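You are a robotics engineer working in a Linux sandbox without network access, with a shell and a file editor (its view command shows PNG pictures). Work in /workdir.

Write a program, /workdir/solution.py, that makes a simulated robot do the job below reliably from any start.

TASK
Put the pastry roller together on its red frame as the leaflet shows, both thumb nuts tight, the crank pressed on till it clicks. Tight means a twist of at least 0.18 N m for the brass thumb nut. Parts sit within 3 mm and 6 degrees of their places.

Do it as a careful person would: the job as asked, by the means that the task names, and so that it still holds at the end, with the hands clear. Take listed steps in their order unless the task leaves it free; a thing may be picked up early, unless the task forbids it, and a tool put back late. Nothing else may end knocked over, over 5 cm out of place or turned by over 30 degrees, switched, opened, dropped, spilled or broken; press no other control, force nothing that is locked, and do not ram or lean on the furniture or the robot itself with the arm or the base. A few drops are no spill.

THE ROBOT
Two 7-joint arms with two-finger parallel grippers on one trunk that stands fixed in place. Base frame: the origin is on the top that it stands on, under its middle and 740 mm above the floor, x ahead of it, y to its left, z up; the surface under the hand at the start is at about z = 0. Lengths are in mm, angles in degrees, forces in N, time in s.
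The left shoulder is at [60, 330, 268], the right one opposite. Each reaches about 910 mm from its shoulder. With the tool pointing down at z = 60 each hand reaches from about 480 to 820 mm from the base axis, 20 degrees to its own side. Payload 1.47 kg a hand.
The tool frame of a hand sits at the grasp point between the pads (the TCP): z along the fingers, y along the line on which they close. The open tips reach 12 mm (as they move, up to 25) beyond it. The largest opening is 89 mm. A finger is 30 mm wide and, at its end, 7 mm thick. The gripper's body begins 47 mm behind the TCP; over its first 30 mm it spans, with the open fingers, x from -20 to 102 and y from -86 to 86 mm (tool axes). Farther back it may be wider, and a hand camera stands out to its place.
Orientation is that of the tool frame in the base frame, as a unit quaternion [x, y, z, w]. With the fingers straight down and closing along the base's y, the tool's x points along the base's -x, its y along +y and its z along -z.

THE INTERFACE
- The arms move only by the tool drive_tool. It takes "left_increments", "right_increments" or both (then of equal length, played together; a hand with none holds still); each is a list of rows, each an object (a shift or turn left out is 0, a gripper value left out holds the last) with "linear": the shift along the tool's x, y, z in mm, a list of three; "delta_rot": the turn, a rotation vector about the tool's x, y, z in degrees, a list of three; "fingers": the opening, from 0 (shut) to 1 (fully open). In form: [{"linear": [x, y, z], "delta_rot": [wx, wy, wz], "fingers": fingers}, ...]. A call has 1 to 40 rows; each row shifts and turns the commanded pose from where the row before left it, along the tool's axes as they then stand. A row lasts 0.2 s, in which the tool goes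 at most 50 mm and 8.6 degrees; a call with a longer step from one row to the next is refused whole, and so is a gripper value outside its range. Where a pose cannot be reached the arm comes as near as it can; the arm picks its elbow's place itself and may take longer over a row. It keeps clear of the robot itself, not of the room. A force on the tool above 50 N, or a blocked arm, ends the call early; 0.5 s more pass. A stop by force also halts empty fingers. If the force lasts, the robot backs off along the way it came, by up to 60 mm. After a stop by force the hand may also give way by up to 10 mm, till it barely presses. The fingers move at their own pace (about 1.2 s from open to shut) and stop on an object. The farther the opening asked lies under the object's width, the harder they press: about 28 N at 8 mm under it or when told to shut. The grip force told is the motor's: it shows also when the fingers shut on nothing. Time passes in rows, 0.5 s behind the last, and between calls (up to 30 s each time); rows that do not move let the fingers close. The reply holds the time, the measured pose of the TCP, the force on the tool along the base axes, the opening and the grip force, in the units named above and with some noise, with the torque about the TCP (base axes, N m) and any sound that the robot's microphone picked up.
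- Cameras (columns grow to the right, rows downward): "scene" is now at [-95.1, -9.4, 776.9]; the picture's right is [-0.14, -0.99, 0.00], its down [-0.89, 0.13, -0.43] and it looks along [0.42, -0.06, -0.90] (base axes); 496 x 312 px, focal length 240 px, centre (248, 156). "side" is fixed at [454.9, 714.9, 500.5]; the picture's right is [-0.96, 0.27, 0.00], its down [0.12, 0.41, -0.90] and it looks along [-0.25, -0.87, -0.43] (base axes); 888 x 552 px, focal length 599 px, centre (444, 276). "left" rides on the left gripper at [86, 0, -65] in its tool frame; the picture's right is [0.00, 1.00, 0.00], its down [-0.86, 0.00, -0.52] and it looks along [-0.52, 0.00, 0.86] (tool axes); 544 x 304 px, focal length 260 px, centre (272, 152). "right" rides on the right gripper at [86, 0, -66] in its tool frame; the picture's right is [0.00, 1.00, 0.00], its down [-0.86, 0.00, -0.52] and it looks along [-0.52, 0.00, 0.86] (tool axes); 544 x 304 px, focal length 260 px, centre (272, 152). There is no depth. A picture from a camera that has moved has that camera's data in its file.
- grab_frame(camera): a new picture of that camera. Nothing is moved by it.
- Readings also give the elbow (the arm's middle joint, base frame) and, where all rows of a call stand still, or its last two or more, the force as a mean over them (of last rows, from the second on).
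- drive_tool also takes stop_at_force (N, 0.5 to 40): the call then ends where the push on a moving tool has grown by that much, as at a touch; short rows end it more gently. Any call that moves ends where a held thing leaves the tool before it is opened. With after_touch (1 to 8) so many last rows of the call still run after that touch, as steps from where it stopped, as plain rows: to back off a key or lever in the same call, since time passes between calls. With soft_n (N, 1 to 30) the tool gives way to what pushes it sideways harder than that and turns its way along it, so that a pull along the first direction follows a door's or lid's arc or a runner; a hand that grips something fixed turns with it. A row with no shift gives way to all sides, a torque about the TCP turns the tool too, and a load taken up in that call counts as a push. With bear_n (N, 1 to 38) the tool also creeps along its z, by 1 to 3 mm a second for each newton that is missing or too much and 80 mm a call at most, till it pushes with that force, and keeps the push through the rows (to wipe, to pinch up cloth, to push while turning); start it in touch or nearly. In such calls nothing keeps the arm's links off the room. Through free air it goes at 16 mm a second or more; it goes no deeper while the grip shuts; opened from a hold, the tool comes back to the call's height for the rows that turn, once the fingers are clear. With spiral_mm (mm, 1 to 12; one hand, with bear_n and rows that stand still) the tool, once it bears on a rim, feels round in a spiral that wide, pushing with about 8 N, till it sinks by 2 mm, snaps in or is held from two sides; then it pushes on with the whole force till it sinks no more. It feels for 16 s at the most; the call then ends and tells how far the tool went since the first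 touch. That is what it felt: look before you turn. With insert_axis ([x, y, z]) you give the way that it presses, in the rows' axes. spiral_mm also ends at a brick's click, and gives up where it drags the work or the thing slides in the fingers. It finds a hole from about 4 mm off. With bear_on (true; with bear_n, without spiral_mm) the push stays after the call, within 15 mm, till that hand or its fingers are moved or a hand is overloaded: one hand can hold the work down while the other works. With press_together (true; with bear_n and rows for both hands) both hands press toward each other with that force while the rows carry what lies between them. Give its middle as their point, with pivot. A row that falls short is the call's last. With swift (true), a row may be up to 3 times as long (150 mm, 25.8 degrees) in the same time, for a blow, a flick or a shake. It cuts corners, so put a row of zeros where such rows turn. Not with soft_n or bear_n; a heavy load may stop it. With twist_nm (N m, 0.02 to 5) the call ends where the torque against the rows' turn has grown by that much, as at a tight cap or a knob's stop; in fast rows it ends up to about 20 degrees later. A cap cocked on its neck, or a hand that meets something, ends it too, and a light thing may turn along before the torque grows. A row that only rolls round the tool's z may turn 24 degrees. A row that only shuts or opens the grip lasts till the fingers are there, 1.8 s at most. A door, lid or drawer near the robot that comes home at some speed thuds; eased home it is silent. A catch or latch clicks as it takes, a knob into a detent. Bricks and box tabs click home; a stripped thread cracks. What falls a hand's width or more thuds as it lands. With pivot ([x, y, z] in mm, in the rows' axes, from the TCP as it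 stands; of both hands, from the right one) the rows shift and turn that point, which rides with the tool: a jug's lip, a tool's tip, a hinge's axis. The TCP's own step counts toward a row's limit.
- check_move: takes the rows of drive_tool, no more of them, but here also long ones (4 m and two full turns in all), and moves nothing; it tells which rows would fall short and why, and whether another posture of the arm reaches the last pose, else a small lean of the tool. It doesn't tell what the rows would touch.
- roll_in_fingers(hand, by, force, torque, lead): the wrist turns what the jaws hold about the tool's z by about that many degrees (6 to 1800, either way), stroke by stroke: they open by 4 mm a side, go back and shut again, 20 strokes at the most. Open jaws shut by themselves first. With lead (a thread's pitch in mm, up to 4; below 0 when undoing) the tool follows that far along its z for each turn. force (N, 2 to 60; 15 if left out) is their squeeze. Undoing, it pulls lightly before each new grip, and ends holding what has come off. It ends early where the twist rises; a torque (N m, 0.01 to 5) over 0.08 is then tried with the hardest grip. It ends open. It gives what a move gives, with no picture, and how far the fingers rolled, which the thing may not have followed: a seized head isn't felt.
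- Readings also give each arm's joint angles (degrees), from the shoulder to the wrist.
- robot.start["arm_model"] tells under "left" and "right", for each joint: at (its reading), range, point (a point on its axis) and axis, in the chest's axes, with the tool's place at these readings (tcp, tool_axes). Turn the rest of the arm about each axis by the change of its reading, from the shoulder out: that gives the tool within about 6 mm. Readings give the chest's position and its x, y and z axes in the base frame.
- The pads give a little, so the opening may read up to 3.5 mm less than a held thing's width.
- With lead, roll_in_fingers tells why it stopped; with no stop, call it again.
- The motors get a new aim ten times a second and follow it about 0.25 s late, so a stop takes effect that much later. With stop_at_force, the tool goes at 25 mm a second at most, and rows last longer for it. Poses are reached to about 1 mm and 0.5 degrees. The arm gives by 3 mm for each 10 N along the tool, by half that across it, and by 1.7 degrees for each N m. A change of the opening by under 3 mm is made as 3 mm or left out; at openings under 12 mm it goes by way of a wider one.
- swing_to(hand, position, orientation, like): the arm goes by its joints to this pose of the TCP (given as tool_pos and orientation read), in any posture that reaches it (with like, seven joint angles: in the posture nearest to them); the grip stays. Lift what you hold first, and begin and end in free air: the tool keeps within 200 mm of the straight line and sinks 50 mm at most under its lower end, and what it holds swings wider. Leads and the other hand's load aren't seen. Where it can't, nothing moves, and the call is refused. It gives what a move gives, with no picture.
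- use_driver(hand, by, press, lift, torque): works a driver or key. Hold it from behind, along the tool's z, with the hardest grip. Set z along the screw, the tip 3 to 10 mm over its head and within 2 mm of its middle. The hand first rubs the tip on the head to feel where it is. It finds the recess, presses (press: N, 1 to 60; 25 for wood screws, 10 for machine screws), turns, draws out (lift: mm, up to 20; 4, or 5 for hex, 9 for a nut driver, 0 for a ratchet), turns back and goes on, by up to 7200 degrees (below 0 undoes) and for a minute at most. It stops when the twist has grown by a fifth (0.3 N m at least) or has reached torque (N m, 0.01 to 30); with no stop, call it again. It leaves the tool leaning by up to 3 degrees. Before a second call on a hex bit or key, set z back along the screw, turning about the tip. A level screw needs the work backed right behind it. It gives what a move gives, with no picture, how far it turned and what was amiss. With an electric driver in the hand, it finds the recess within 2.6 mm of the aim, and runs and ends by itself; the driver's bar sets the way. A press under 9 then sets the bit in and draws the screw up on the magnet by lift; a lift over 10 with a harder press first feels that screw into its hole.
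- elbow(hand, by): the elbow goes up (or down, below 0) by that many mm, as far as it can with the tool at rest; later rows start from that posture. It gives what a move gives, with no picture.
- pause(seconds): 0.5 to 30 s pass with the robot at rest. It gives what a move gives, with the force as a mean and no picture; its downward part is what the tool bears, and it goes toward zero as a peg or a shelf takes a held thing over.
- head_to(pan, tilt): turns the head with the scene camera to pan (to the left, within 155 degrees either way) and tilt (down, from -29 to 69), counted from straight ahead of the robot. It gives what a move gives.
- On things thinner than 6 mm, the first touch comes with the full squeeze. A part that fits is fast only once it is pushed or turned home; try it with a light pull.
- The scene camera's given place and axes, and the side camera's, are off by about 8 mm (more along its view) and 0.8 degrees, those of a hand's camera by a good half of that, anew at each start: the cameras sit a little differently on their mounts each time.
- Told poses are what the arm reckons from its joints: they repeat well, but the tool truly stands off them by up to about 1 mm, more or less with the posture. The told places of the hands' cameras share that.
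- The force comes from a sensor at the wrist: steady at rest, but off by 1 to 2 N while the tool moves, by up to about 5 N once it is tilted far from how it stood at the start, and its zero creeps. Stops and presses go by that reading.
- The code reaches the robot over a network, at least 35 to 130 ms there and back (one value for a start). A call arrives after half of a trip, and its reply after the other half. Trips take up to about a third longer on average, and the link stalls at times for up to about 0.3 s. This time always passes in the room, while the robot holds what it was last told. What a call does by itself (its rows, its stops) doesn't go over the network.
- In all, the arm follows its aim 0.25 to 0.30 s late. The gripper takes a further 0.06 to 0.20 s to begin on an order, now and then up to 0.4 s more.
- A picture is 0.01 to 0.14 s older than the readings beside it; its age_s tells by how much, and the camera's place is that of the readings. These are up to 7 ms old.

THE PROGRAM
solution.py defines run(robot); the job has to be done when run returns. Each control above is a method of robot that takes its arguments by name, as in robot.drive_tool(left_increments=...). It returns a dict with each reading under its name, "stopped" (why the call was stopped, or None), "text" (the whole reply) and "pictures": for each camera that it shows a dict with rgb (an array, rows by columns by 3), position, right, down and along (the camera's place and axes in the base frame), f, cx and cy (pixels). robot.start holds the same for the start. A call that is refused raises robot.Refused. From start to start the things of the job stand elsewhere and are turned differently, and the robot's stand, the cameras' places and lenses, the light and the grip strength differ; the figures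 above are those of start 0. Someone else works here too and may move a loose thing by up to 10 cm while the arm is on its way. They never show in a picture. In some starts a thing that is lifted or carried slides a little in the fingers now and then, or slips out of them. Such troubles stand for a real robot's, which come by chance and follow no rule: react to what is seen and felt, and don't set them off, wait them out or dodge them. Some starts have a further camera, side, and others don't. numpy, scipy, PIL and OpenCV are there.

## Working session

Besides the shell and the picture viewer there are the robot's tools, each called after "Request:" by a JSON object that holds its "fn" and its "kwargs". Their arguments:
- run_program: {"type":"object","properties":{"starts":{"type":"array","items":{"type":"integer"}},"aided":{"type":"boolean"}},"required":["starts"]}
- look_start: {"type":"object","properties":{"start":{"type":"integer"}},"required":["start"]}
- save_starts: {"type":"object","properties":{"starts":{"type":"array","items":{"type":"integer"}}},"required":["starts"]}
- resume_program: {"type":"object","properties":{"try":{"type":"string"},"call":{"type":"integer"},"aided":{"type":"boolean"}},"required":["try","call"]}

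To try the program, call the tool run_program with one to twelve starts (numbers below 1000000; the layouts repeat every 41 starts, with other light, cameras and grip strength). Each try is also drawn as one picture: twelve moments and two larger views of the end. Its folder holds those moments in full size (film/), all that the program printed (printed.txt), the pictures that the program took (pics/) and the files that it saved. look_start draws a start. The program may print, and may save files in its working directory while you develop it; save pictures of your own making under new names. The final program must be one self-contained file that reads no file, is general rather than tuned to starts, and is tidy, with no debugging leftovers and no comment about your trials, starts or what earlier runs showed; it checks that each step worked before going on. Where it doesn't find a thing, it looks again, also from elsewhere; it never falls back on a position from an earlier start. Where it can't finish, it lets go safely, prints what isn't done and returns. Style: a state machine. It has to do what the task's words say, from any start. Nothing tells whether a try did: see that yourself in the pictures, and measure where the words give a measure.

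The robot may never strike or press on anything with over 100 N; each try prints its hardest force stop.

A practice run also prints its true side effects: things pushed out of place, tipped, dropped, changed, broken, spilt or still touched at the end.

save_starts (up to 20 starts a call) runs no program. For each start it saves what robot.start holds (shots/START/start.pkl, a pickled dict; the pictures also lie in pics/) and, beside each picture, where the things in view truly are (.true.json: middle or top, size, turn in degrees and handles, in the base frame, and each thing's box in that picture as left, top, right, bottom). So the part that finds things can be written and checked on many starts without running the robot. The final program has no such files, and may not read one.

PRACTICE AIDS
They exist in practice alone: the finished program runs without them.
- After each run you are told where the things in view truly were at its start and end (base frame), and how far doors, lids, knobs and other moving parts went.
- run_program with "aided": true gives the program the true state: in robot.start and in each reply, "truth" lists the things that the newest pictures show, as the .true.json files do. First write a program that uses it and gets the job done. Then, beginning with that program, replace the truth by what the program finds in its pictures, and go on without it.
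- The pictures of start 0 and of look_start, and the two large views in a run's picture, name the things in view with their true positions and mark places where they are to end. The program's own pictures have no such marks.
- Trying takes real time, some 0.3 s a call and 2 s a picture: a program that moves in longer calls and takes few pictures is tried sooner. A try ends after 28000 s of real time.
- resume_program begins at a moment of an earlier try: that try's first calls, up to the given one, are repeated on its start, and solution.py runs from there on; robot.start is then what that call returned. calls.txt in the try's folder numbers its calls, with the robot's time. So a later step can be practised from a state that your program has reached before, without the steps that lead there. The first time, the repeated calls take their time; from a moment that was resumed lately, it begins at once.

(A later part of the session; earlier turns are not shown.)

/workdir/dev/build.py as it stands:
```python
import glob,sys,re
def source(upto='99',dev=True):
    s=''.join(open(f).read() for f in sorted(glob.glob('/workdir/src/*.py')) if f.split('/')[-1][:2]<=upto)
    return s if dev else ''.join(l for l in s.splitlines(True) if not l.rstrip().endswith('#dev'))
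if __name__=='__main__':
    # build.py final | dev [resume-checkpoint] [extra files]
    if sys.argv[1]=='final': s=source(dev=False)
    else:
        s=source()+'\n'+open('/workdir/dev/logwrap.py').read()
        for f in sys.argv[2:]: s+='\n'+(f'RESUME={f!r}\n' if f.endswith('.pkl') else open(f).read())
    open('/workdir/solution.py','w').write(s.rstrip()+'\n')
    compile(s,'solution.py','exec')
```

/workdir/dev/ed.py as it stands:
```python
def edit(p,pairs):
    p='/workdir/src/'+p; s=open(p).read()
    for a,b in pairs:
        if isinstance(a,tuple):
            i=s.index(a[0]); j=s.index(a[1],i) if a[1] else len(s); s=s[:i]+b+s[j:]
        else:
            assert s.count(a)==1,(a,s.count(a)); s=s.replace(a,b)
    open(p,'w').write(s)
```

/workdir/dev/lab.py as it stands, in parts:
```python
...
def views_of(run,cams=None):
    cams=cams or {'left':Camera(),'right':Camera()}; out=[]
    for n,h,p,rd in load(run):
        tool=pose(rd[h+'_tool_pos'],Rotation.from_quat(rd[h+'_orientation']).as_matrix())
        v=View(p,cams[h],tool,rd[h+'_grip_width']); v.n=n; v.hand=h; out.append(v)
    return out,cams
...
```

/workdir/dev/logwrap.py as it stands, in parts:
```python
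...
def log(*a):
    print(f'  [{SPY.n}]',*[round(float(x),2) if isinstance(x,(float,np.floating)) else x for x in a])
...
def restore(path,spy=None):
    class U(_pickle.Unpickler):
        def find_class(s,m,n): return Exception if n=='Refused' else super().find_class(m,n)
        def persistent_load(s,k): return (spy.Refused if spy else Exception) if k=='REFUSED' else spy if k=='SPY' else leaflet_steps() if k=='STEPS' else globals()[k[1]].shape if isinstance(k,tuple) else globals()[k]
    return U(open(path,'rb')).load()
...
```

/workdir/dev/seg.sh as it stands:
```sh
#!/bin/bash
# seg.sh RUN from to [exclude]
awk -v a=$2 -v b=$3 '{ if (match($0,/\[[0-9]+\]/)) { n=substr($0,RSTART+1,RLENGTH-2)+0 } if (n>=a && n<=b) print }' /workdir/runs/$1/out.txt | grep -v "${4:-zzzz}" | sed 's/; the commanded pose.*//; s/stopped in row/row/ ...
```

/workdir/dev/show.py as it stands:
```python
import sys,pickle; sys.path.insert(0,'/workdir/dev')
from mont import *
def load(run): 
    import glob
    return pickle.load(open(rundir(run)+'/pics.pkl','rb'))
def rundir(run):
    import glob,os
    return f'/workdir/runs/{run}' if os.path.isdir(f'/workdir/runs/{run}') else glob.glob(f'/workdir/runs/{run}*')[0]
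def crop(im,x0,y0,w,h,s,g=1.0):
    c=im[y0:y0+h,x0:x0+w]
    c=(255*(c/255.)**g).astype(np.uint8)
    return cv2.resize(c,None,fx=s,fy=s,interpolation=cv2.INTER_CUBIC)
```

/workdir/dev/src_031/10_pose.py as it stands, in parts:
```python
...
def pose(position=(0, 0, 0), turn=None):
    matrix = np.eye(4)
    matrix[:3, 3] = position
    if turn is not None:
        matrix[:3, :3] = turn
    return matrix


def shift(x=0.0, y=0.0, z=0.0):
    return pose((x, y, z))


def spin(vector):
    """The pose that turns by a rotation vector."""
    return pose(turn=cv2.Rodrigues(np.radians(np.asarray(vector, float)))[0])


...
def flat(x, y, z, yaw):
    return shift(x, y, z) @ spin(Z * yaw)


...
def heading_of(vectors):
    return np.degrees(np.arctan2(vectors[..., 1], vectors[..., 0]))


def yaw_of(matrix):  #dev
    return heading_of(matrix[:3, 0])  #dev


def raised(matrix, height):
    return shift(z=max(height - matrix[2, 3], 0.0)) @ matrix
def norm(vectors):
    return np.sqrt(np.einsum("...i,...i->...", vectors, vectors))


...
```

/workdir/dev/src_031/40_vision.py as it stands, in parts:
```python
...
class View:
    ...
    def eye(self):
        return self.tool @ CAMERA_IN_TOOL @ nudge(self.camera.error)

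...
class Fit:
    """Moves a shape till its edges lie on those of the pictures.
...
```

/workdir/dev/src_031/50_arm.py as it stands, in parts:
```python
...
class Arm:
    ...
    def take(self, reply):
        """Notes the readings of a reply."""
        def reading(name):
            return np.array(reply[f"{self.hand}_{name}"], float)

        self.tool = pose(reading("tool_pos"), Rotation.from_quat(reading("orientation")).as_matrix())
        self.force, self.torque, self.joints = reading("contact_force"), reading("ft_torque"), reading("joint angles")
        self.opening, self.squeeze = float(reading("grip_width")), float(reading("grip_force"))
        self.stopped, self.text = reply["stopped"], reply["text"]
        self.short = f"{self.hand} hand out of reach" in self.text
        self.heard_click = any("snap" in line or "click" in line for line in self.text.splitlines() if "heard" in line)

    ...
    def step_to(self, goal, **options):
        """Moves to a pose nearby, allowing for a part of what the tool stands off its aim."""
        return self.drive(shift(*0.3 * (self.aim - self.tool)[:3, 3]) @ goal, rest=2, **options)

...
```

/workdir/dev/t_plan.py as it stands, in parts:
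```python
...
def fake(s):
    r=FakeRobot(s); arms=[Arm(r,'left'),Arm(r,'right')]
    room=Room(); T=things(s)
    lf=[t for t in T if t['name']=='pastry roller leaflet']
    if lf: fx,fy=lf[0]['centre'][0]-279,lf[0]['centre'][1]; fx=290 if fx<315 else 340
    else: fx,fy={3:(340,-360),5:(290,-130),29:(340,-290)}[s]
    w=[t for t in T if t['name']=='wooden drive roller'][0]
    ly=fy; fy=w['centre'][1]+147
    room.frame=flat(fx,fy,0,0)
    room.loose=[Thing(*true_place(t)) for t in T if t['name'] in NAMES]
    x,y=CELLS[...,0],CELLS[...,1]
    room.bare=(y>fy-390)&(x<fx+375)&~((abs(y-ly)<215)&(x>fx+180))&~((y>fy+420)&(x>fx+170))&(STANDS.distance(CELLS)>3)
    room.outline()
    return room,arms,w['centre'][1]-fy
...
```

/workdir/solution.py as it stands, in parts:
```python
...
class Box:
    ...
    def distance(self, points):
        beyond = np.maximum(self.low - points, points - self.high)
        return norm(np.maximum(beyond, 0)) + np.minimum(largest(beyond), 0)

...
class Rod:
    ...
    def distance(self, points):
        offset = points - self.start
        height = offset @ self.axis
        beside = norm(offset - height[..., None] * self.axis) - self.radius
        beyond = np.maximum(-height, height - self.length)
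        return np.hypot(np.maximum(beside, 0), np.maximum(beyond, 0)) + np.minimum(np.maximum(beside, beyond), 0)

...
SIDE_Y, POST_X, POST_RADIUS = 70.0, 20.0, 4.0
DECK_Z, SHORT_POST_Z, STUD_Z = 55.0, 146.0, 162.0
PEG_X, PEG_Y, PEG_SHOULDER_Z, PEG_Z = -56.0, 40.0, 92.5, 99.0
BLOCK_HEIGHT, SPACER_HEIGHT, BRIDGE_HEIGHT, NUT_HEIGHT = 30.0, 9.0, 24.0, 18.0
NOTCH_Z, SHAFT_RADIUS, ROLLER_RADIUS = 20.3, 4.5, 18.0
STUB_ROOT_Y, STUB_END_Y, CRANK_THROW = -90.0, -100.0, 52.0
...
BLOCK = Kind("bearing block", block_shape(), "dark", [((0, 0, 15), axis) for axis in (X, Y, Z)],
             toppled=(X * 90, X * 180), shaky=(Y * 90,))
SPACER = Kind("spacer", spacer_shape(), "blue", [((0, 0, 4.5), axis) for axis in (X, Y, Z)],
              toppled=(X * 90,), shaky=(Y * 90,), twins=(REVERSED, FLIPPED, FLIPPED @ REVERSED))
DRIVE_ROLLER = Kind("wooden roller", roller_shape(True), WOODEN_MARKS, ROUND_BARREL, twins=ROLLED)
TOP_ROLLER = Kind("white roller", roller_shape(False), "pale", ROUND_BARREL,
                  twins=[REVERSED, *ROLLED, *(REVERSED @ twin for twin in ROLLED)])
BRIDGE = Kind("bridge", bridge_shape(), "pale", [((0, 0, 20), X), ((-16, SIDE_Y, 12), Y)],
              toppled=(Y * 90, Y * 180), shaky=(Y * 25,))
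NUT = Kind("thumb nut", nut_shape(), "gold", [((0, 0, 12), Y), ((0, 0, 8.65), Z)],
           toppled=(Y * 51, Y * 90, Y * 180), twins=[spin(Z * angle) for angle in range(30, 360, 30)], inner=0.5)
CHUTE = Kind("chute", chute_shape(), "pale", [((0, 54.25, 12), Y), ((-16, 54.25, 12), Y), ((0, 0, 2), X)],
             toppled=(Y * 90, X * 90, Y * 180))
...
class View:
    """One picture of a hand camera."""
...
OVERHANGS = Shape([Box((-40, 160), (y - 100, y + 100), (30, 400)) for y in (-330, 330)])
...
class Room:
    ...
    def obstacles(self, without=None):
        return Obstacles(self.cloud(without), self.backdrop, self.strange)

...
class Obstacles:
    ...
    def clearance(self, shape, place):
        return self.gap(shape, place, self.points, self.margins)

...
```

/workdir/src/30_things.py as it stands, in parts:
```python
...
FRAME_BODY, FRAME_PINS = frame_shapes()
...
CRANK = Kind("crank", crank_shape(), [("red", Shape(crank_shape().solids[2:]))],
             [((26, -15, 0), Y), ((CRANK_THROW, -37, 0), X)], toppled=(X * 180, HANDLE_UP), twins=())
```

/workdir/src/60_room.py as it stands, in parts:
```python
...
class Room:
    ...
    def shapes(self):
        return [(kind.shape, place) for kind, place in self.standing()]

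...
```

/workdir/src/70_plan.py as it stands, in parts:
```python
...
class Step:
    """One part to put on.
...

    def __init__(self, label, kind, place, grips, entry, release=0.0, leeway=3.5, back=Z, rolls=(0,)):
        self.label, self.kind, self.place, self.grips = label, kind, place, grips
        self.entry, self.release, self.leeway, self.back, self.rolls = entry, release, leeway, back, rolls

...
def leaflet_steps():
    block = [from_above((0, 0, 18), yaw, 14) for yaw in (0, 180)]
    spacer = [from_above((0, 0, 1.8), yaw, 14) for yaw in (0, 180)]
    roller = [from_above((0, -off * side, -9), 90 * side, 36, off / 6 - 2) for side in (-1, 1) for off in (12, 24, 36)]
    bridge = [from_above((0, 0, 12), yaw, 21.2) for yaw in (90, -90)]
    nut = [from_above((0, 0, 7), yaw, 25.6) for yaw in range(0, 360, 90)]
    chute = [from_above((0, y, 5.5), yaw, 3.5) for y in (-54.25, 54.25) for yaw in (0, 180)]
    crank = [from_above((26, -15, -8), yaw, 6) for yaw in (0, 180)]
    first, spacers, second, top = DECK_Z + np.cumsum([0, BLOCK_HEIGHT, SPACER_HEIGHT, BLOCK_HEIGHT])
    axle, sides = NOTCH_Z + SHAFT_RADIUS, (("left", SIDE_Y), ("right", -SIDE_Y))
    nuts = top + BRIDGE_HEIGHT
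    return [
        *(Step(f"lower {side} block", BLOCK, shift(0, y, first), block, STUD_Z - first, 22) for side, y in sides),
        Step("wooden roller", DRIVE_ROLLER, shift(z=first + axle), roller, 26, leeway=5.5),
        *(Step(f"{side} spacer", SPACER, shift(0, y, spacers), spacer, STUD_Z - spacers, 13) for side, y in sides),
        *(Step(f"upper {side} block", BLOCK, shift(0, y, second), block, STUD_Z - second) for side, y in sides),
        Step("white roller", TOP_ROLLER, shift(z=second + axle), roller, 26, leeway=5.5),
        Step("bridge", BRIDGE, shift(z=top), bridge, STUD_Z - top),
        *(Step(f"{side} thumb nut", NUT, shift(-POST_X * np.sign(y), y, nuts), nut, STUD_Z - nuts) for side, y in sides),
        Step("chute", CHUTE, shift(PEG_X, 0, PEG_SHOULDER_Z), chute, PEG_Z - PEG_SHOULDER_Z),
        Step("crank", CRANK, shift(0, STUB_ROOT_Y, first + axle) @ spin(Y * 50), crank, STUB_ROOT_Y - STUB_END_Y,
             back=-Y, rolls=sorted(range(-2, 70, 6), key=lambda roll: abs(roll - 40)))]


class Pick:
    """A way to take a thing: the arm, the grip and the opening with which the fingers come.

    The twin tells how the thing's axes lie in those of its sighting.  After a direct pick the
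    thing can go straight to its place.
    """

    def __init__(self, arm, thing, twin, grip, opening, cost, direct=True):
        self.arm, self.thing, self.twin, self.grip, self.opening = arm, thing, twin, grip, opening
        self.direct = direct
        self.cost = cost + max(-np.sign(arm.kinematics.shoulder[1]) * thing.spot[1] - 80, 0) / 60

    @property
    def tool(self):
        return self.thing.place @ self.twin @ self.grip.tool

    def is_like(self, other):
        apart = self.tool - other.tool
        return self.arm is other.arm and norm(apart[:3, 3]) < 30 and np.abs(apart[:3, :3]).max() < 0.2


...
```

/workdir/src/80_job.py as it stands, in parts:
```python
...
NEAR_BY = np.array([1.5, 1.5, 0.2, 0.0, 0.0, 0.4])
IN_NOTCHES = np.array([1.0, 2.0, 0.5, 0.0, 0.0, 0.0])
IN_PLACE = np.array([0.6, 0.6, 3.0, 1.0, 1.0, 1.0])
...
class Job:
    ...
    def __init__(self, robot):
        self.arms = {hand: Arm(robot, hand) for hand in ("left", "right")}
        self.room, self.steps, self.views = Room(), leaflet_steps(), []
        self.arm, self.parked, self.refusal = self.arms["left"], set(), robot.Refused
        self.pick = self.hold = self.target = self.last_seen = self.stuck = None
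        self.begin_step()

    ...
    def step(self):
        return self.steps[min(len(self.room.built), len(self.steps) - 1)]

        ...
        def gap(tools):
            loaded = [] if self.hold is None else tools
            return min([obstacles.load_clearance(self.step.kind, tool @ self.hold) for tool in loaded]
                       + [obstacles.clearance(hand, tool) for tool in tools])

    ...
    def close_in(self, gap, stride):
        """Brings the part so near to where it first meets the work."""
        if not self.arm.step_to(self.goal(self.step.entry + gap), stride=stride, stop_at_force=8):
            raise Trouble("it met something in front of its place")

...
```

```bash
cd /workdir; for r in 034_start68 035_start37 036_start39 037_start38; do echo "=== $r"; dev/seg.sh $r 0 9999 "sighting\|review\|travel\|sink\|aim\|at grasp\|aside\|load\|TEXT strokes\|TEXT fingers" 190 | head -48; done
```

```text
=== 034_start68
resuming /workdir/runs/032_start68/cp/0275_choose.pkl 0.0
[275] t=422 == choose (right spacer)
 [275] try right spacer False right 23.62 [ 213.29 -328.3 4.5 ] [-0.28 0.47 -0.84] 0 [ -0. -45. 0.]
[280] t=440 == shove (right spacer)
[284] t=450 == choose (right spacer)
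[284] t=450 == find (right spacer)
 [289] TEXT right hand out of reach, approached as far as the arm can: row 1
 [294] TEXT right hand out of reach, approached as far as the arm can: row 1
[295] t=464 == choose (right spacer)
 [295] try right spacer False right 17.96 [ 210.54 -355.18 4.5 ] [ 0.06 0.61 -0.79] 73.5 
 [299] TEXT right hand out of reach, approached as far as the arm can: row 1
[300] t=476 == approach (right spacer)
 [301] confirm spacer [ 210.57 -355.74 4.55] [ 0.02 -0.55 0.03 0. -0. 0.13] [0.75 0.75 0.76 0.71 1. 0.83 1. ]
 [303] confirm spacer [ 209.93 -355.76 4.68] [-0.45 -0.03 0.11 0. -0. -0.21] [0.93 0.93 0.89 0.8 1. 0.83 1. ]
[305] t=482 == grasp (right spacer)
 [308] gripped 54.7 [0.8 1.1 0.6] [-0.06 -0.84 0. -0. -0. -0.52] [0.62 0.44 0.83]
[311] t=488 == set_down (right spacer)
 [317] TEXT row 9 (right hand): touch
 [317] set down [-0.1 0.7 0. ] [0.5 0.8 1.2]
[320] t=502 == choose (right spacer)
 [320] try right spacer True right 1.74 [200. -90. 4.5] [-0. -0. -1.] 32 
 [324] TEXT right hand out of reach, approached as far as the arm can: row 1
[324] t=509 == approach (right spacer)
 [325] confirm spacer [199.32 -89.01 4.43] [-0.68 1.02 -0.04 0. -0. 0.53] [0.86 0.86 0.9 0.72 1. 0.87 1. ]
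 [327] confirm spacer [199.15 -89.57 4.31] [-0.1 -0.41 -0.09 0. -0. -0.04] [0.87 0.87 0.92 0.62 1. 0.88 1. ]
[329] t=514 == grasp (right spacer)
 [332] gripped 14.1 [0.1 0.4 0.7] [-0.29 -0.74 -0. -0. -0. -0.01] [0.84 0.58 0.33]
[335] t=519 == offer (right spacer)
 [341] target [-0.04 0.01 -0.02 -0. -0. 0.09] [0.77 0.62]
[343] t=530 == lower (right spacer)
[348] t=540 == withdraw_from_part (right spacer)
[350] t=542 == inspect (right spacer)
 [351] on frame 3.19 [ 1.02 0.44 -1.81 0.18 0.15 -0.02] [0.6 0.72 0.69 0.95 0.21]
[351] t=542 == choose (upper left block)
[351] t=542 == withdraw (upper left block)
Not done: upper left block
Not done: upper right block
Not done: white roller
Not done: bridge
Not done: left thumb nut
Not done: right thumb nut
Not done: chute
Not done: crank
clock 546.2 real 640 cpu 11
=== 035_start37
resuming /workdir/runs/032_start37/cp/0416_choose.pkl 0.20000000000000107
[416] t=642 == choose (bridge)
[416] t=642 == find (bridge)
 [421] TEXT right hand out of reach, approached as far as the arm can: row 1
 [427] on frame 37.49 [-1.35 -0.2 2.49 -0.14 -0.71 0.63] [0.29 0.3 0.23 0.65 0.83]
[427] t=660 == choose (bridge)
 [427] try bridge False right 12.19 [ 342.47 -259.3 161.5 ] [ 0.35 -0.31 -0.89] 39.21 
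[429] t=689 == approach (bridge)
 [430] confirm bridge [ 341.71 -260.54 161.05] [-0.76 -1.22 -0.45 0.17 -0.17 -0.14] [0.92 0.92 0.94 0.8 0.89 0.83 0.81]
 [432] confirm bridge [ 341.52 -260.81 160.95] [-0.07 -0.27 -0.19 -0.15 0.16 -0.07] [0.77 0.87 0.93 0.74 0.87 0.8 0.66]
[434] t=695 == grasp (bridge)
 [437] gripped 21.8 [2.1 1.4 2.2] [-0.51 -1.01 0.01 -0. 0. -0.11] [0.8 0.64 0.52]
[440] t=700 == set_down (bridge)
 [446] set down [ 0.66 -0.53 0.34] [-0.7 -0.2 3.5]
[449] t=716 == choose (bridge)
 [449] try bridge True right 0.44 [ 340. -450. 12.] [-0. 0. -1.] 39.2 
[451] t=719 == approach (bridge)
 [452] confirm bridge [ 340.62 -450.8 11.72] [ 0.66 -0.82 -0.19 -0. -0. 0.79] [0.83 0.83 0.84 0.8 0.81 0.89 1. ]
 [454] confirm bridge [ 340.47 -450.83 11.75] [-0.14 -0. -0.24 -0. -0. -0.01] [0.84 0.84 0.85 0.79 0.83 0.87 1. ]
[456] t=725 == grasp (bridge)
 [459] gripped 21.8 [0.1 0.3 0.7] [ 0.05 0.49 0.08 -0. 0. 0.64] [0.8 0.73 0.5 ]
[462] t=730 == offer (bridge)
 [468] target [ 0.52 -0.05 0.01 0. -0. -0.51] [0.67 0.13]
[470] t=742 == lower (bridge)
[475] t=752 == withdraw_from_part (bridge)
[477] t=755 == inspect (bridge)
 [478] on frame -0.29 [ 0.65 0.38 -0.29 -0.01 -0.28 0.14] [0.78 0.8 0.71 0.93 0.94]
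[478] t=755 == choose (left thumb nut)
[478] t=755 == withdraw (left thumb nut)
Not done: left thumb nut
Not done: right thumb nut
Not done: chute
Not done: crank
clock 762.1 real 1012 cpu 29
=== 036_start39
resuming /workdir/runs/032_start39/cp/0740_find.pkl 0.20000000000000284
[740] t=1247 == find (right thumb nut)
[749] t=1260 == choose (right thumb nut)
 [749] try right thumb nut False right 12.26 [327.78 80.73 11.54] [ 0. 0. -1.] 43.11 
[751] t=1266 == approach (right thumb nut)
 [752] confirm thumb nut [327.34 80.51 11.39] [-0.41 -0.2 -0.08 0. -0. 0.35] [0.83 0.83 0.95 0.69 1. 0.96 1. ]
 [754] confirm thumb nut [327.69 79.72 11.34] [ 0.22 -0.33 -0.07 0. -0. 1.12] [0.75 0.75 0.88 0.71 1. 0.89 1. ]
[756] t=1272 == grasp (right thumb nut)
 [759] gripped 25.2 [ 0.2 -0.2 0.4] [-0.3 -0.42 0. 0. -0. -0.01] [0.9 0.62 0.65]
[762] t=1277 == set_down (right thumb nut)
 [766] TEXT right hand out of reach, approached as far as the arm can: row 1
 [769] set down [-0.25 -0.22 -0.16] [ 0.2 -0.8 3.5]
[772] t=1293 == choose (right thumb nut)
 [772] try right thumb nut True right 0.17 [340. 90. 8.65] [-0. -0. -1.] 43.6 
[776] t=1302 == approach (right thumb nut)
 [777] confirm thumb nut [338.89 90.57 8.57] [-1.09 0.57 -0.04 0. 0. 0. ] [0.88 0.88 0.94 0.82 1. 0.97 1. ]
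 [779] confirm thumb nut [339.02 90.71 8.29] [-0.03 0.03 -0.25 -0. 0. 0. ] [0.82 0.82 0.85 0.85 1. 0.93 1. ]
[781] t=1308 == grasp (right thumb nut)
 [784] gripped 25.2 [ 0.4 -0.3 0.3] [ 1.08 0.18 -0.02 0. 0. -0. ] [0.89 0.86 0.57]
[787] t=1312 == offer (right thumb nut)
 [792] target [-0.71 -0.12 0.06 0. 0. 0.03] [0.71 0.07]
[794] t=1321 == screw (right thumb nut)
 [795] TEXT row 8 (right hand): touch
[798] t=1326 == tighten (right thumb nut)
 [799] rolled [ 360.1 -180.7 183.6] [ 0.2 -0.2 0.3] [0.03 0.03 0. ] [ 16.7 -23.2 9.6 146.8 3.7 56.8 53.7]
 [800] rolled [ 360.9 -181.1 180.4] [ 0.2 -0.1 0.1] [0.02 0.04 0. ] [ -0.4 -24.4 25.8 146.3 11.3 57.6 78. ]
 [801] TEXT stopped: the twist at the wrist rose to the torque asked for
 [801] rolled [ 360.6 -180.7 177.8] [ 0.2 -0.1 0. ] [ 0.02 0.04 -0.01] [ 14.8 -22.2 11.5 146.9 4.4 56.1 -11.3]
[801] t=1491 == withdraw_from_part (right thumb nut)
[803] t=1494 == inspect (right thumb nut)
 [804] on frame -0.09 [-0.46 -0.6 -0.09 0.07 -0.21 -0. ] [0.84 0.76 0.92 1. 0.87]
[804] t=1494 == choose (chute)
[804] t=1494 == withdraw (chute)
Not done: chute
Not done: crank
clock 1500.1 real 1946 cpu 7
=== 037_start38
resuming /workdir/runs/032_start38/cp/0854_find.pkl 0.1
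[854] t=1546 == find (crank)
 [857] TEXT right hand out of reach, approached as far as the arm can: row 1
 [860] TEXT right hand out of reach, approached as far as the arm can: row 1
 [864] TEXT right hand out of reach, approached as far as the arm can: row 1
 [866] TEXT right hand out of reach, approached as far as the arm can: row 1
 [867] stray pale [ 387.5 -680. 10. ] 48
 [867] stray pale [ 455. -685. 10.] 162
[867] t=1563 == choose (crank)
 [867] try crank False right 27.58 [ 407.14 -653.65 9.61] [ 0.46 -0.19 -0.87] 28.22 
 [871] TEXT right hand out of reach, approached as far as the arm can: row 1
[871] t=1580 == approach (crank)
 [872] confirm crank [ 407.35 -654. 9.21] [-0. -0.23 -0.21 0. 0. -0.45] [0.71 0.71 0.73 0.63 1. 0.96 0.8 ]
 [874] confirm crank [ 407.4 -654.22 9.27] [ 0.07 -0.18 -0.28 0. 0. 0.19] [0.79 0.79 0.76 0.65 0.97 0.97 0.8 ]
[876] t=1585 == grasp (crank)
 [879] gripped 19.5 [ 0.6 -0.8 -0.6] [-0.59 -0.18 0.02 -0. 0. -0.05] [0.78 0.57 0.6 ]
[882] t=1590 == set_down (crank)
 [889] set down [ 0.97 -0.35 -0.3 ] [ 0.3 -1. 1.5]
[892] t=1608 == choose (crank)
 [892] try crank False right 20.19 [ 400. -550. 23.27] [-0.5 0.21 -0.84] 37.23 
[895] t=1615 == approach (crank)
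 [896] confirm crank [ 400.76 -550.83 23.16] [ 0.83 -0.85 -0.06 -0. 0. 0.07] [0.77 0.77 0.78 0.71 1. 0.88 1. ]
 [898] confirm crank [ 400.67 -550.69 23.4 ] [ 0.05 0.04 0.15 -0. 0. -0.25] [0.72 0.72 0.76 0.6 1. 0.9 0.99]
[900] t=1621 == grasp (crank)
 [903] gripped 19.5 [ 0. -1.5 0.3] [-0.48 0.6 0.05 -0. 0. -0.47] [0.69 0.62 0.69]
[906] t=1625 == set_down (crank)
 [913] set down [-0.27 0.24 -0.73] [ 0.4 -0.6 -0.5]
[916] t=1641 == choose (crank)
 [916] try crank True right 3.12 [ 420. -550. 9.61] [ 0. -0. -1.] 24 
 [920] TEXT right hand out of reach, approached as far as the arm can: row 1
[920] t=1650 == approach (crank)
 [921] confirm crank [ 419.39 -549.43 9.31] [-0.65 0.6 -0.16 -0. -0. -0.35] [0.88 0.88 0.88 0.84 1. 0.99 1. ]
 [923] confirm crank [ 419.25 -549.79 9.23] [-0.04 -0.23 -0.3 -0. -0. 0.06] [0.82 0.82 0.85 0.67 0.96 0.99 0.99]
[925] t=1656 == grasp (crank)
 [928] gripped 6.0 [ 0.2 -0.9 -0.2] [-0.38 -0.1 0.03 0. -0. -0.08] [0.77 0.34 0.49]
[931] t=1660 == offer (crank)
 [934] TEXT right hand out of reach, approached as far as the arm can: row 1
 [938] target [ 2.62 -0.02 -0.55 0. 0. -0. ] [0.66 0.32]
[940] t=1678 == press (crank)
 [941] TEXT row 6 (right hand): touch
 [942] pushed 7.3 [ 0.9 -9.4 -2. ]
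 [943] TEXT the right tool went since the first touch: [-2.7, 8.6, 0.5]
 [943] TEXT row 8 (right hand): it sank and bears again, or is held from two sides
 [943] feel -1.42 [-2.6 8.6 0.4] row 8 (right hand): it sank and bears again, or is held from two sides
 [944] pushed -1.96 [ 0.6 -16.7 -1.6] 6.0
 [945] TEXT heard: snap
 [945] pushed -2.95 [ 0.6 -22.6 -2.3] 6.0
[947] t=1693 == withdraw_from_part (crank)
```

```bash
cd /workdir && for r in runs/029_* runs/031_* runs/032_* runs/028_* runs/027_*; do awk -v r=$r '/== offer \(crank\)/{f=1} f&&/target/{t=$0} f&&/pushed/{if(!p){p=$0}} f&&/ feel /{fe=$0} END{if(t) print r,t,p,substr(fe,1,45)}' $r/out.txt; done | sed 's/  */ /g' | cut -c1-200
```

```text
runs/029_start23 [755] target [-1.83 1.35 0.34 0. -0. -0. ] [0.61 0.25] [759] pushed 0.26 [ 1.4 -9.9 1.3] 
runs/029_start24 [741] target [-1.79 0.7 0.41 0. -0. -0. ] [0.68 0.3 ] [745] pushed 0.44 [ 1.7 -11.5 -2.1] 
runs/031_start25 [486] target [-2.78 1.07 -0.01 0. 0. 0. ] [0.76 0.3 ] [490] pushed 7.84 [ 0.3 -9.4 -1. ] [491] feel -0.91 [ 3.8 8.2 -0.1] stopped i
runs/031_start26 [555] target [-1.47 2.69 0.13 0. -0. 0. ] [0.77 0.29] [559] pushed 0.53 [ 2.6 -9.6 -0.2] 
runs/031_start28 [451] target [ 2.34 0.46 -0.57 0. 0. -0. ] [0.77 0.3 ] [455] pushed -0.87 [ -1.6 -10.9 1.1] 
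runs/031_start29 [490] target [ 0.89 -0.06 -0.28 0. -0. -0. ] [0.66 0.32] [494] pushed -0.8 [ 0.1 -10.4 0.2] 
runs/031_start31 [553] target [-2.62 1.04 0.51 0. -0. -0. ] [0.84 0.26] [557] pushed -0.38 [ -0.9 -10.7 -0.5] 
runs/031_start32 [509] target [-1.89 0.6 0. 0. -0. -0. ] [0.77 0.34] [513] pushed -0.07 [ 1.2 -10.3 -0.6] 
runs/031_start33 [520] target [-2.02 3.21 0.17 0. -0. -0. ] [0.81 0.22] [524] pushed 1.8 [ 0.8 -11.3 1.9] 
runs/031_start34 [532] target [-0.72 1.42 0.15 0. -0. -0. ] [0.71 0.32] [536] pushed -0.01 [ 1.9 -10.7 2.5] 
runs/032_start35 [573] target [-2.14 2.92 -0.26 0. -0. -0. ] [0.74 0.23] [577] pushed 10.43 [ 0.3 -8.5 -0.5] [578] feel 2.01 [ 3.5 8.7 -0.5] stopped in
runs/032_start39 [1139] target [-0.5 0.08 0.58 0. -0. 0. ] [0.67 0.42] [1143] pushed 8.26 [ 0.5 -9.9 -0.2] [1144] feel -0.75 [-2.2 7.8 -0.4] stopped 
runs/028_start14 [965] target [ 1.81 -1.03 -0.31 0. 0. -0. ] [0.74 0.33] [969] pushed 7.27 [ 1. -11.4 1.4] [970] feel -1.71 [-3.5 8.1 1.3] stopped i
runs/027_start2 [493] target [-1.7 1.83 -0.76 0. -0. -0. ] [0.67 0.22] [497] pushed 0.85 [ 1. -11. -1.1] 
runs/027_start3 [637] target [-0.35 2.08 0.77 0. -0. -0. ] [0.67 0.27] [641] pushed 1.48 [ 1.1 -10.5 -2. ] 
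runs/027_start5 [566] target [-0.64 2.26 -1.37 -0. 0. 0. ] [0.74 0.22] [570] pushed 1.44 [ 0.3 -10.2 1.2] 
runs/027_start7 [563] target [-0.92 2.41 -0.34 0. -0. -0. ] [0.74 0.34] [567] pushed 9.76 [ 0.6 -8.4 0.2] [568] feel 0.55 [ 3.4 8.7 -0.1] stopped in
```

```bash
cd /workdir && cat > dev/t_crank.py <<'E'
exec(open('/workdir/dev/lab.py').read())
import glob,os,pickle
class S: n=0
SPY=S()
rows=[]
for d in sorted(glob.glob('/workdir/runs/0[23]*')):
    cp=sorted(glob.glob(d+'/cp/*_press.pkl'))
    if not cp or os.path.basename(d)<'027' or os.path.basename(d)>'033': continue
    try: job=restore(cp[-1])
    except Exception as e: print(d,'ERR',e); continue
    n=int(os.path.basename(cp[-1])[:4]); L=pickle.load(open(d+'/log.pkl','rb'))
    pushes=[c for c in L if c[0]>n and 'bear_n' in c[2]]
    if not pushes: continue
    rd=pushes[-1][3]; h=job.arm.hand
    tool=pose(rd[h+'_tool_pos'],Rotation.from_quat(rd[h+'_orientation']).as_matrix())
    f=np.array(rd[h+'_contact_force'])
    need=(tool@job.hold-job.room.frame@job.step.place)[:3,3]
    V,_=views_of(os.path.basename(d),{h:a.camera for h,a in job.arms.items()})
    views=[v for v in V if v.n<n][-2:]
    for v in views: v.load=[(CRANK.shape,v.tool@job.hold)]
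    frame=job.room.frame; out=[]
    others=job.room.shapes()[1:]; guide,place=others.pop(2)
    for slack in ((1,2,.5,0,0,0),(.5,2,.5,0,0,0),(.25,2,.25,0,0,0)):
        out.append(Fit(guide,place,views,np.array(slack),frame@shift(*job.step.place[:3,3]),others+[(FRAME_BODY,frame)],(6,4,2.5,1.5)).moved[[0,2]])
    out.append(Fit(FRAME_PINS,frame,views,NEAR_BY,frame@shift(*job.step.place[:3,3]),job.room.shapes()[1:]+[(FRAME_BODY,frame)],(6,4,2.5,1.5)).moved[[0,2]])
    P=load(os.path.basename(d)); tr=[t['centre'] for p in P if p[0]<=n for t in p[3].get('truth') or [] if t['name']=='wooden drive roller'][-1:]
    print(os.path.basename(d),h,'view',views[-1].eye[:3,2],'need',need[[0,2]],'f',f[[0,2]],*out,np.array(tr)-frame[:3,3] if tr else '')
    rows.append((need[[0,2]]+0.25*f[[0,2]],*out))
R=np.array(rows); print('rms none',np.sqrt((R[:,0]**2).mean(0)),'mean',R[:,0].mean(0),[np.sqrt(((R[:,0]-R[:,k])**2).mean(0)) for k in range(1,5)])
E
python3 dev/t_crank.py
```

```text
027_start2 right view [-0.99 -0.   -0.15] need [-0.66 -0.93] f [ 1.3 -1.8] [-1.7  -0.76] [-0.49 -0.85] [-0.11 -0.74] [0.13 0.  ] [[-0.64 -9.47 79.  ]]
027_start3 right view [-0.99  0.   -0.15] need [-0.52  1.03] f [ 2.2 -4.5] [-0.35  0.77] [-0.17  0.73] [0.03 0.65] [0.17 0.  ] [[-0.1  -8.37 79.  ]]
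027_start5 right view [-0.99 -0.   -0.15] need [-0.29 -1.23] f [1.2 0.4] [-0.64 -1.37] [-0.42 -1.42] [-0.26 -1.35] [0.47 0.  ] [[ 0.63 -7.69 79.  ]]
027_start7 right view [-0.99 -0.01 -0.15] need [ 2.2  -1.66] f [-3.3  1.8] [-0.92 -0.34] [-0.63 -0.41] [-0.35 -0.47] [ 0.81 -0.  ] [[ 0.03 -9.05 79.  ]]
028_start14 right view [-0.99  0.01 -0.16] need [-0.27 -0.59] f [-1.   4.3] [ 1.81 -0.31] [ 1.12 -0.21] [ 0.25 -0.12] [-0.72  0.  ] [[-0.28 -9.88 79.  ]]
029_start23 right view [-0.99 -0.01 -0.16] need [-1.21 -0.05] f [2.  1.4] [-1.83  0.34] [-0.5   0.26] [-0.04  0.23] [-0.28  0.  ] [[ 0.26 -9.08 79.  ]]
029_start24 right view [-0.99  0.   -0.16] need [-1.14 -0.52] f [0.7 1.2] [-1.79  0.41] [-0.9   0.14] [-0.2  -0.12] [-0.37  0.  ] [[-0.1  -9.07 79.  ]]
031_start25 right view [-0.99 -0.   -0.16] need [ 0.29 -0.82] f [-0.7  4.9] [-2.78 -0.01] [-0.67 -0.28] [ 0.02 -0.19] [-0.24  0.  ] [[-0.2  -8.23 79.  ]]
031_start26 right view [-0.99  0.   -0.16] need [-0.5  -0.15] f [ 2.2 -0.6] [-1.47  0.13] [-0.85 -0.01] [-0.27 -0.13] [-0.05  0.  ] [[ 1.25 -8.58 79.  ]]
031_start28 right view [-0.99  0.   -0.16] need [ 0.69 -0.73] f [-2.3  2.3] [ 2.34 -0.57] [-0.03 -0.48] [-0.14 -0.5 ] [-0.09  0.  ] [[ 0.99 -8.7  79.  ]]
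031_start29 right view [-0.99  0.   -0.15] need [ 0.26 -0.7 ] f [ 0.4 -0.4] [ 0.89 -0.28] [ 0.33 -0.18] [ 0.09 -0.13] [-0.34  0.  ] [[ -0.01 -10.2   79.  ]]
031_start31 right view [-0.99 -0.   -0.16] need [-2.53 -1.17] f [-1.   2.4] [-2.62  0.51] [-0.89  0.14] [-0.15  0.16] [0.02 0.  ] [[  1.25 -10.15  79.  ]]
031_start32 right view [-0.99 -0.01 -0.16] need [-1.01 -1.27] f [0.5 1.9] [-1.89  0.  ] [-1.22 -0.11] [-0.39 -0.2 ] [-0.38  0.  ] [[-1.09 -9.97 80.  ]]
031_start33 right view [-0.99  0.   -0.16] need [-0.75 -0.33] f [-0.5  4.6] [-2.02  0.17] [-0.57 -0.24] [-0.2  -0.25] [-0.08  0.  ] [[ 0.01 -7.16 79.  ]]
031_start34 right view [-0.99  0.   -0.16] need [1.18 1.49] f [2.3 7. ] [-0.72  0.15] [-0.4   0.04] [-0.18  0.  ] [0.13 0.  ] [[ 0.28 -9.48 79.  ]]
032_start35 right view [-0.99 -0.01 -0.16] need [ 0.52 -0.78] f [-2.1  2.6] [-2.14 -0.26] [-0.56 -0.54] [-0.2  -0.55] [0.04 0.  ] [[-0.12 -7.94 79.  ]]
032_start39 right view [-0.99 -0.01 -0.14] need [-1.88 -0.89] f [1.  1.2] [-0.5   0.58] [-0.71  0.52] [-0.24  0.38] [-0.28  0.  ] [[-0.39 -8.63 79.  ]]
rms none [1.05 1.04] mean [-0.29 -0.13] [array([1.63, 1.  ]), array([1.03, 1.  ]), array([1.04, 0.99]), array([0.95, 1.04])]
```

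```bash
cd /workdir && python3 - <<'E'
exec(open('/workdir/dev/ed.py').read())
edit('80_job.py',[
('IN_NOTCHES = np.array([1.0, 2.0, 0.5','IN_NOTCHES = np.array([0.3, 2.0, 0.5'),
('"it met something in front of its place"','"it was stopped on the way to its place"'),
])
s=open('/workdir/dev/t_plan.py').read()
s=s.replace("    room.frame=flat(fx,fy,0,0)\n","    FR=pickle.load(open('/workdir/dev/frames.pkl','rb'))\n    if s in FR: fx,fy=FR[s][:2]\n    else: fy=round((fy-40)/50)*50+40\n    room.frame=flat(fx,fy,0,0)\n")
open('/workdir/dev/t_plan.py','w').write(s)
E
(python3 dev/t_plan.py 'range(0,40,2)' > pics/p0.txt &  python3 dev/t_plan.py 'range(1,40,2)' > pics/p1.txt; wait); sort -n pics/p0.txt pics/p1.txt | cut -c1-200
```

```text
0 [290. -60.] -147 18s  beR7 beR11 be~R4/30w55 th~R5/30w26 ch~R6/30w4
1 [340. -10.] -149 14s  sp~L2/30w14 be~L2/30w55 be~L2/38w15 thL0 thL0 ch~R5/15w4
2 [ 340. -260.] -150 4s  be~R1/30w15 be~R3/30w15 th~R3/38w25
3 [ 340. -360.] -150 7s  sp~R3/38w14 sp~R3/38w55 th~R1/15w25
4 [340. -60.] -134 7s  woR6 beL1 br~L2/30w21 thR7
5 [ 340. -110.] -156 9s  beL0 beL1 brL0 th~L4/30w26 ch~R16/30w4
6 [340. -60.] -150 7s  beL0 sp~R5/15w55 be~R2/30w55 brL0 th~L2/30w25
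7 [340. -60.] -174 11s  beL1 spL2 sp~R3/15w55 beR6 be~L2/30w15 brL0 th~R2/30w25
8 [340. -10.] -159 7s  beL0 be~L1/15w55 be~L2/30w55 brL1 th~L3/38w25 ch~R6/30w4
9 [340. -60.] -144 8s  woR6 sp~R1/15w14 be~R1/15w55 brL0 thR7 th~L2/38w25 ch~R4/15w4
10 [ 290. -110.] -147 8s  spR9 be~L2/38w15 be~R8/38w55 brL0 ch~R4/15w4 cr~R1/30w6
11 [ 340. -260.] -155 5s  sp~R2/30w55 be~R2/30w55 be~R2/38w55
12 [340. -60.] -180 3s  spL0 beL0 beR12 brL0 chL7
13 [290. -60.] -160 6s  spL0 spL14 beL5 brL1 ch~R6/15w4
14 [290. -10.] -153 7s  beL0 spL0 spL1 be~L2/38w15 be~L2/30w15 brL0 cr~R2/38w6
15 [340. -60.] -140 6s  spL0 beL0 brL0 th~L3/38w26 chL14
16 [340. -60.] -155 4s  sp~L3/30w55 beL1 be~L2/38w55 thL0 thL0 ch~R6/30w4
17 [340. -60.] -160 4s  beL0 beL0 be~L1/30w15 brL0 thL0 cr~R2/30w6
18 [340. -60.] -152 6s  spL1 spL1 beR9 be~L2/30w55 brL0 th~L3/38w25 ch~R7/30w4
19 [ 340. -160.] -162 5s  sp~R8/45w55 be~L2/38w55 thL0 ch~R5/38w54
20 [290. -60.] -142 5s  sp~L2/30w55 be~L2/15w55 brL0 thL1 ch~R4/15w4
21 [340. -60.] -143 5s  spL2 sp~L4/38w55 beL1 brL0 thL4 ch~R4/38w54
22 [ 340. -260.] -142 5s  be~R2/38w15 be~R3/38w15
23 [290. -60.] -139 4s  sp~L3/30w14 beL0 brL0
24 [290. -10.] -141 7s  beL2 be~R2/0w55 be~L2/30w15 be~L2/38w55 brL0
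25 [290. -10.] -173 5s  beL1 beR7 brL0 th~L2/30w26 chL3
26 [ 340. -260.] -143 13s  be~R2/38w55 be~L3/15w55 be~R10/55w15 th~R4/nanw26 ch~R4/15w4
27 [ 340. -260.] -145 7s  spL0 sp~L100/0w14 be~R8/45w55 be~R10/38w55 brL3 ch~R3/15w4
28 [ 340. -160.] -136 3s  woR7 spL5 beL0
29 [ 340. -260.] -151 7s  be~R4/38w55 th~R4/38w26
30 [290. -10.] -151 5s  be~L3/38w15 be~R5/15w55 brL0 thL0 thL0 ch~R4/38w54
31 [290. -10.] -172 5s  beL0 beR8 be~L2/38w55 brL0 thL2 th~L3/38w26 cr~R2/38w6
32 [340. -60.] -155 5s  spL0 be~L1/30w15 brL0 crR9
33 [340. -60.] -144 4s  beL1 be~L2/38w55 brL0
34 [290. -60.] -150 6s  sp~L2/30w14 sp~L4/38w14 be~L2/15w55 brL0
35 [ 340. -110.] -171 4s  spL2 brL0 thL0 ch~R5/15w4
36 [ 290. -110.] -142 10s  spL7 be~R4/38w55 brL0 th~R1/15w26 ch~R5/38w54
37 [ 340. -260.] -139 3s  spR7 be~R2/30w15
38 [ 340. -260.] -166 5s  be~R3/30w55 be~R8/30w15 thL0 ch~R4/15w4
39 [ 340. -110.] -169 3s /workdir/dev/t_plan.py:40: RuntimeWarning: invalid value encountered in arccos
  line+=f' {step.kind.name[:2]}~{p.arm.hand[0].upper()}{p.cost-DETOUR:.0f}/{np.degrees(np.arccos(-p.tool[2,2])):.0f}w{p.grip.width:.0f}'+('' if ok else 'NOSTOP' if so is None else 'UNHANDY')
```

```bash
cd /workdir && python3 dev/build.py final && awk 'length>120 {print FILENAME": "FNR": "length": "$0}' solution.py; python3 - <<'E'
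import ast,re,collections
src=open('/workdir/solution.py').read(); t=ast.parse(src)
names=collections.Counter(re.findall(r'[A-Za-z_]\w*',src))
defs=set()
for n in ast.walk(t):
    if isinstance(n,(ast.FunctionDef,ast.ClassDef)): defs.add(n.name)
    if isinstance(n,ast.Name) and isinstance(n.ctx,ast.Store): defs.add(n.id)
    if isinstance(n,ast.Attribute) and isinstance(n.ctx,ast.Store): defs.add(n.attr)
    if isinstance(n,ast.arg): defs.add(n.arg)
print([d for d in defs if names[d]<2])
loads={n.attr for n in ast.walk(t) if isinstance(n,ast.Attribute) and isinstance(n.ctx,ast.Load)}
print('attrs never read',{n.attr for n in ast.walk(t) if isinstance(n,ast.Attribute) and isinstance(n.ctx,ast.Store)}-loads)
for f in ast.walk(t):
    if isinstance(f,ast.FunctionDef):
        st={n.id for n in ast.walk(f) if isinstance(n,ast.Name) and isinstance(n.ctx,ast.Store)}|{a.arg for a in f.args.args}
        ld={n.id for n in ast.walk(f) if isinstance(n,ast.Name) and isinstance(n.ctx,ast.Load)}
        if st-ld-{'_','self'}: print(f.name,st-ld-{'_'})
print(len(src.splitlines()))
E
grep -n -B1 -A3 '^$' solution.py | grep -c . ; awk 'BEGIN{b=0} /^$/{b++; if(b>2) print FNR": 3 blanks"; next} {b=0}' solution.py
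```

```text
solution.py: 981: 121:         return View(self.robot.grab_frame(camera=self.hand)["pictures"][self.hand], self.camera, self.tool, self.opening)
solution.py: 1309: 121:         *(Step(f"{side} thumb nut", NUT, shift(-POST_X * np.sign(y), y, nuts), nut, STUD_Z - nuts) for side, y in sides),
solution.py: 1432: 128:     shifts = [step for step in shifts if OVERHANGS.distance(hull + step).min() > 0 and (step @ tool[:3, 2] <= 0.3 * norm(step))]
solution.py: 1436: 127:         gap = min(min(obstacles.clearance(kind.shape, move @ place), obstacles.clearance(hand, move @ tool)) for move in moves)
solution.py: 1561: 121:             ramps = [low + share * (high - low) for low, high in ((arm.aim, start), (goal, end)) for share in (0.3, 0.6)]
solution.py: 1931: 130:         fit = Fit(guide, place, views, slack, frame @ shift(*step.place[:3, 3]), others + [(FRAME_BODY, frame)], (6, 4, 2.5, 1.5))
solution.py: 2005: 121:         return self.tighten if held and self.arm.step_to(centred, stride=2, stop_at_force=8) else self.withdraw_from_part
[]
attrs never read {'force', 'offsets', 'torque', 'name', 'contrast'}
2119
1418
61: 3 blanks
62: 3 blanks
984: 3 blanks
```

```bash
cd /workdir && python3 - <<'E'
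exec(open('/workdir/dev/ed.py').read())
edit('10_pose.py',[
('''def yaw_of(matrix):  #dev
    return heading_of(matrix[:3, 0])  #dev


''',''),
])
s=open('/workdir/dev/logwrap.py').read()
open('/workdir/dev/logwrap.py','w').write(s+"def yaw_of(matrix): return heading_of(matrix[:3,0])\n")
edit('50_arm.py',[
('''        self.force, self.torque, self.joints = reading("contact_force"), reading("ft_torque"), reading("joint angles")
''','''        self.force, self.torque = reading("contact_force"), reading("ft_torque")  #dev
        self.joints = reading("joint angles")
'''),
('''        return View(self.robot.grab_frame(camera=self.hand)["pictures"][self.hand], self.camera, self.tool, self.opening)

''','''        picture = self.robot.grab_frame(camera=self.hand)["pictures"][self.hand]
        return View(picture, self.camera, self.tool, self.opening)
'''),
])
edit('70_plan.py',[
('''    def __init__(self, label, kind, place, grips, entry, release=0.0, leeway=3.5, back=Z, rolls=(0,)):
        self.label, self.kind, self.place, self.grips = label, kind, place, grips
''','''    def __init__(self, kind, place, grips, entry, release=0.0, leeway=3.5, back=Z, rolls=(0,), which=""):
        self.label, self.kind, self.place, self.grips = f"{which} {kind.name}".strip(), kind, place, grips
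'''),
(('''    axle, sides = NOTCH_Z''','''class Pick:'''),'''    axle, sides = NOTCH_Z + SHAFT_RADIUS, (("left", SIDE_Y), ("right", -SIDE_Y))
    nuts = top + BRIDGE_HEIGHT
    return [
        *(Step(BLOCK, shift(0, y, first), block, STUD_Z - first, 22, which=f"lower {side}") for side, y in sides),
        Step(DRIVE_ROLLER, shift(z=first + axle), roller, 26, leeway=5.5),
        *(Step(SPACER, shift(0, y, spacers), spacer, STUD_Z - spacers, 13, which=side) for side, y in sides),
        *(Step(BLOCK, shift(0, y, second), block, STUD_Z - second, which=f"upper {side}") for side, y in sides),
        Step(TOP_ROLLER, shift(z=second + axle), roller, 26, leeway=5.5),
        Step(BRIDGE, shift(z=top), bridge, STUD_Z - top),
        *(Step(NUT, shift(-POST_X * np.sign(y), y, nuts), nut, STUD_Z - nuts, which=side) for side, y in sides),
        Step(CHUTE, shift(PEG_X, 0, PEG_SHOULDER_Z), chute, PEG_Z - PEG_SHOULDER_Z),
        Step(CRANK, shift(0, STUB_ROOT_Y, first + axle) @ spin(Y * 50), crank, STUB_ROOT_Y - STUB_END_Y,
             back=-Y, rolls=sorted(range(-2, 70, 6), key=lambda roll: abs(roll - 40)))]


'''),
('''    shifts = [step for step in shifts if OVERHANGS.distance(hull + step).min() > 0 and (step @ tool[:3, 2] <= 0.3 * norm(step))]
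''','''    shifts = [step for step in shifts
              if OVERHANGS.distance(hull + step).min() > 0 and step @ tool[:3, 2] <= 0.3 * norm(step)]
'''),
('''        gap = min(min(obstacles.clearance(kind.shape, move @ place), obstacles.clearance(hand, move @ tool)) for move in moves)
''','''        gap = min(obstacles.clearance(shape, move @ at)
                  for move in moves for shape, at in ((kind.shape, place), (hand, tool)))
'''),
])
edit('80_job.py',[
('''            ramps = [low + share * (high - low) for low, high in ((arm.aim, start), (goal, end)) for share in (0.3, 0.6)]
            ways.append((-min(gap(arc + ramps * (aside > 0)), 22), arc + [goal]))
''','''            ramps = [low + share * (high - low)
                     for low, high in ((arm.aim, start), (goal, end)) for share in (0.3, 0.6) if aside]
            ways.append((-min(gap(arc + ramps), 22), arc + [goal]))
'''),
('''        fit = Fit(guide, place, views, slack, frame @ shift(*step.place[:3, 3]), others + [(FRAME_BODY, frame)], (6, 4, 2.5, 1.5))
''','''        pivot = frame @ shift(*step.place[:3, 3])
        fit = Fit(guide, place, views, slack, pivot, others + [(FRAME_BODY, frame)], reaches=(6, 4, 2.5, 1.5))
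'''),
('''        return self.tighten if held and self.arm.step_to(centred, stride=2, stop_at_force=8) else self.withdraw_from_part
''','''        if held and self.arm.step_to(centred, stride=2, stop_at_force=8):
            return self.tighten
        return self.withdraw_from_part
'''),
])
E
python3 dev/build.py final && awk 'length>120 {print FILENAME": "FNR": "length": "$0}' solution.py; awk 'BEGIN{b=0} /^$/{b++; if(b>2) print FNR": 3 blanks"; next} {b=0}' solution.py; sed -n 1,20p solution.py; sed -n 974,990p solution.py
```

```text
"""Assembles the pastry roller on its red frame, step by step as its leaflet shows.

Lengths are in mm, angles in degrees and forces in N.  A pose is a 4 x 4 matrix.
"""
import functools
import itertools
import math

import cv2
import numpy as np
from scipy.spatial.transform import Rotation


# ---------------------------------------------------------------- poses

X, Y, Z = np.eye(3)


def pose(position=(0, 0, 0), turn=None):
    matrix = np.eye(4)
    def raise_elbow(self):
        if abs(self.joints[2] * math.sin(math.radians(self.joints[1]))) > 14:
            self.call("elbow", by=200)

    def look(self):
        picture = self.robot.grab_frame(camera=self.hand)["pictures"][self.hand]
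        return View(picture, self.camera, self.tool, self.opening)


# ---------------------------------------------------------------- the room

CELL, REVIEWED = 5.0, 190.0
CELLS = np.stack(np.meshgrid(np.arange(-100, 760, CELL), np.arange(-950, 600, CELL), 0.0, indexing="ij"), -1)[:, :, 0]
STANDS = Shape([upright(60, y, zs, radius) for y in (-330, 330) for zs, radius in (((0, 12), 64), ((0, 330), 50))]
               + [upright(0, 0, (0, 110), 50), Rod((0, 0, 100), (-50, 0, 450), 30)])
STANDS_CLOUD = STANDS.cloud(10.0)
OVERHANGS = Shape([Box((-40, 160), (y - 100, y + 100), (30, 400)) for y in (-330, 330)])
```

```bash
cd /workdir && cp -r src dev/src_038 && python3 dev/build.py dev
```

```text
(no output)
```

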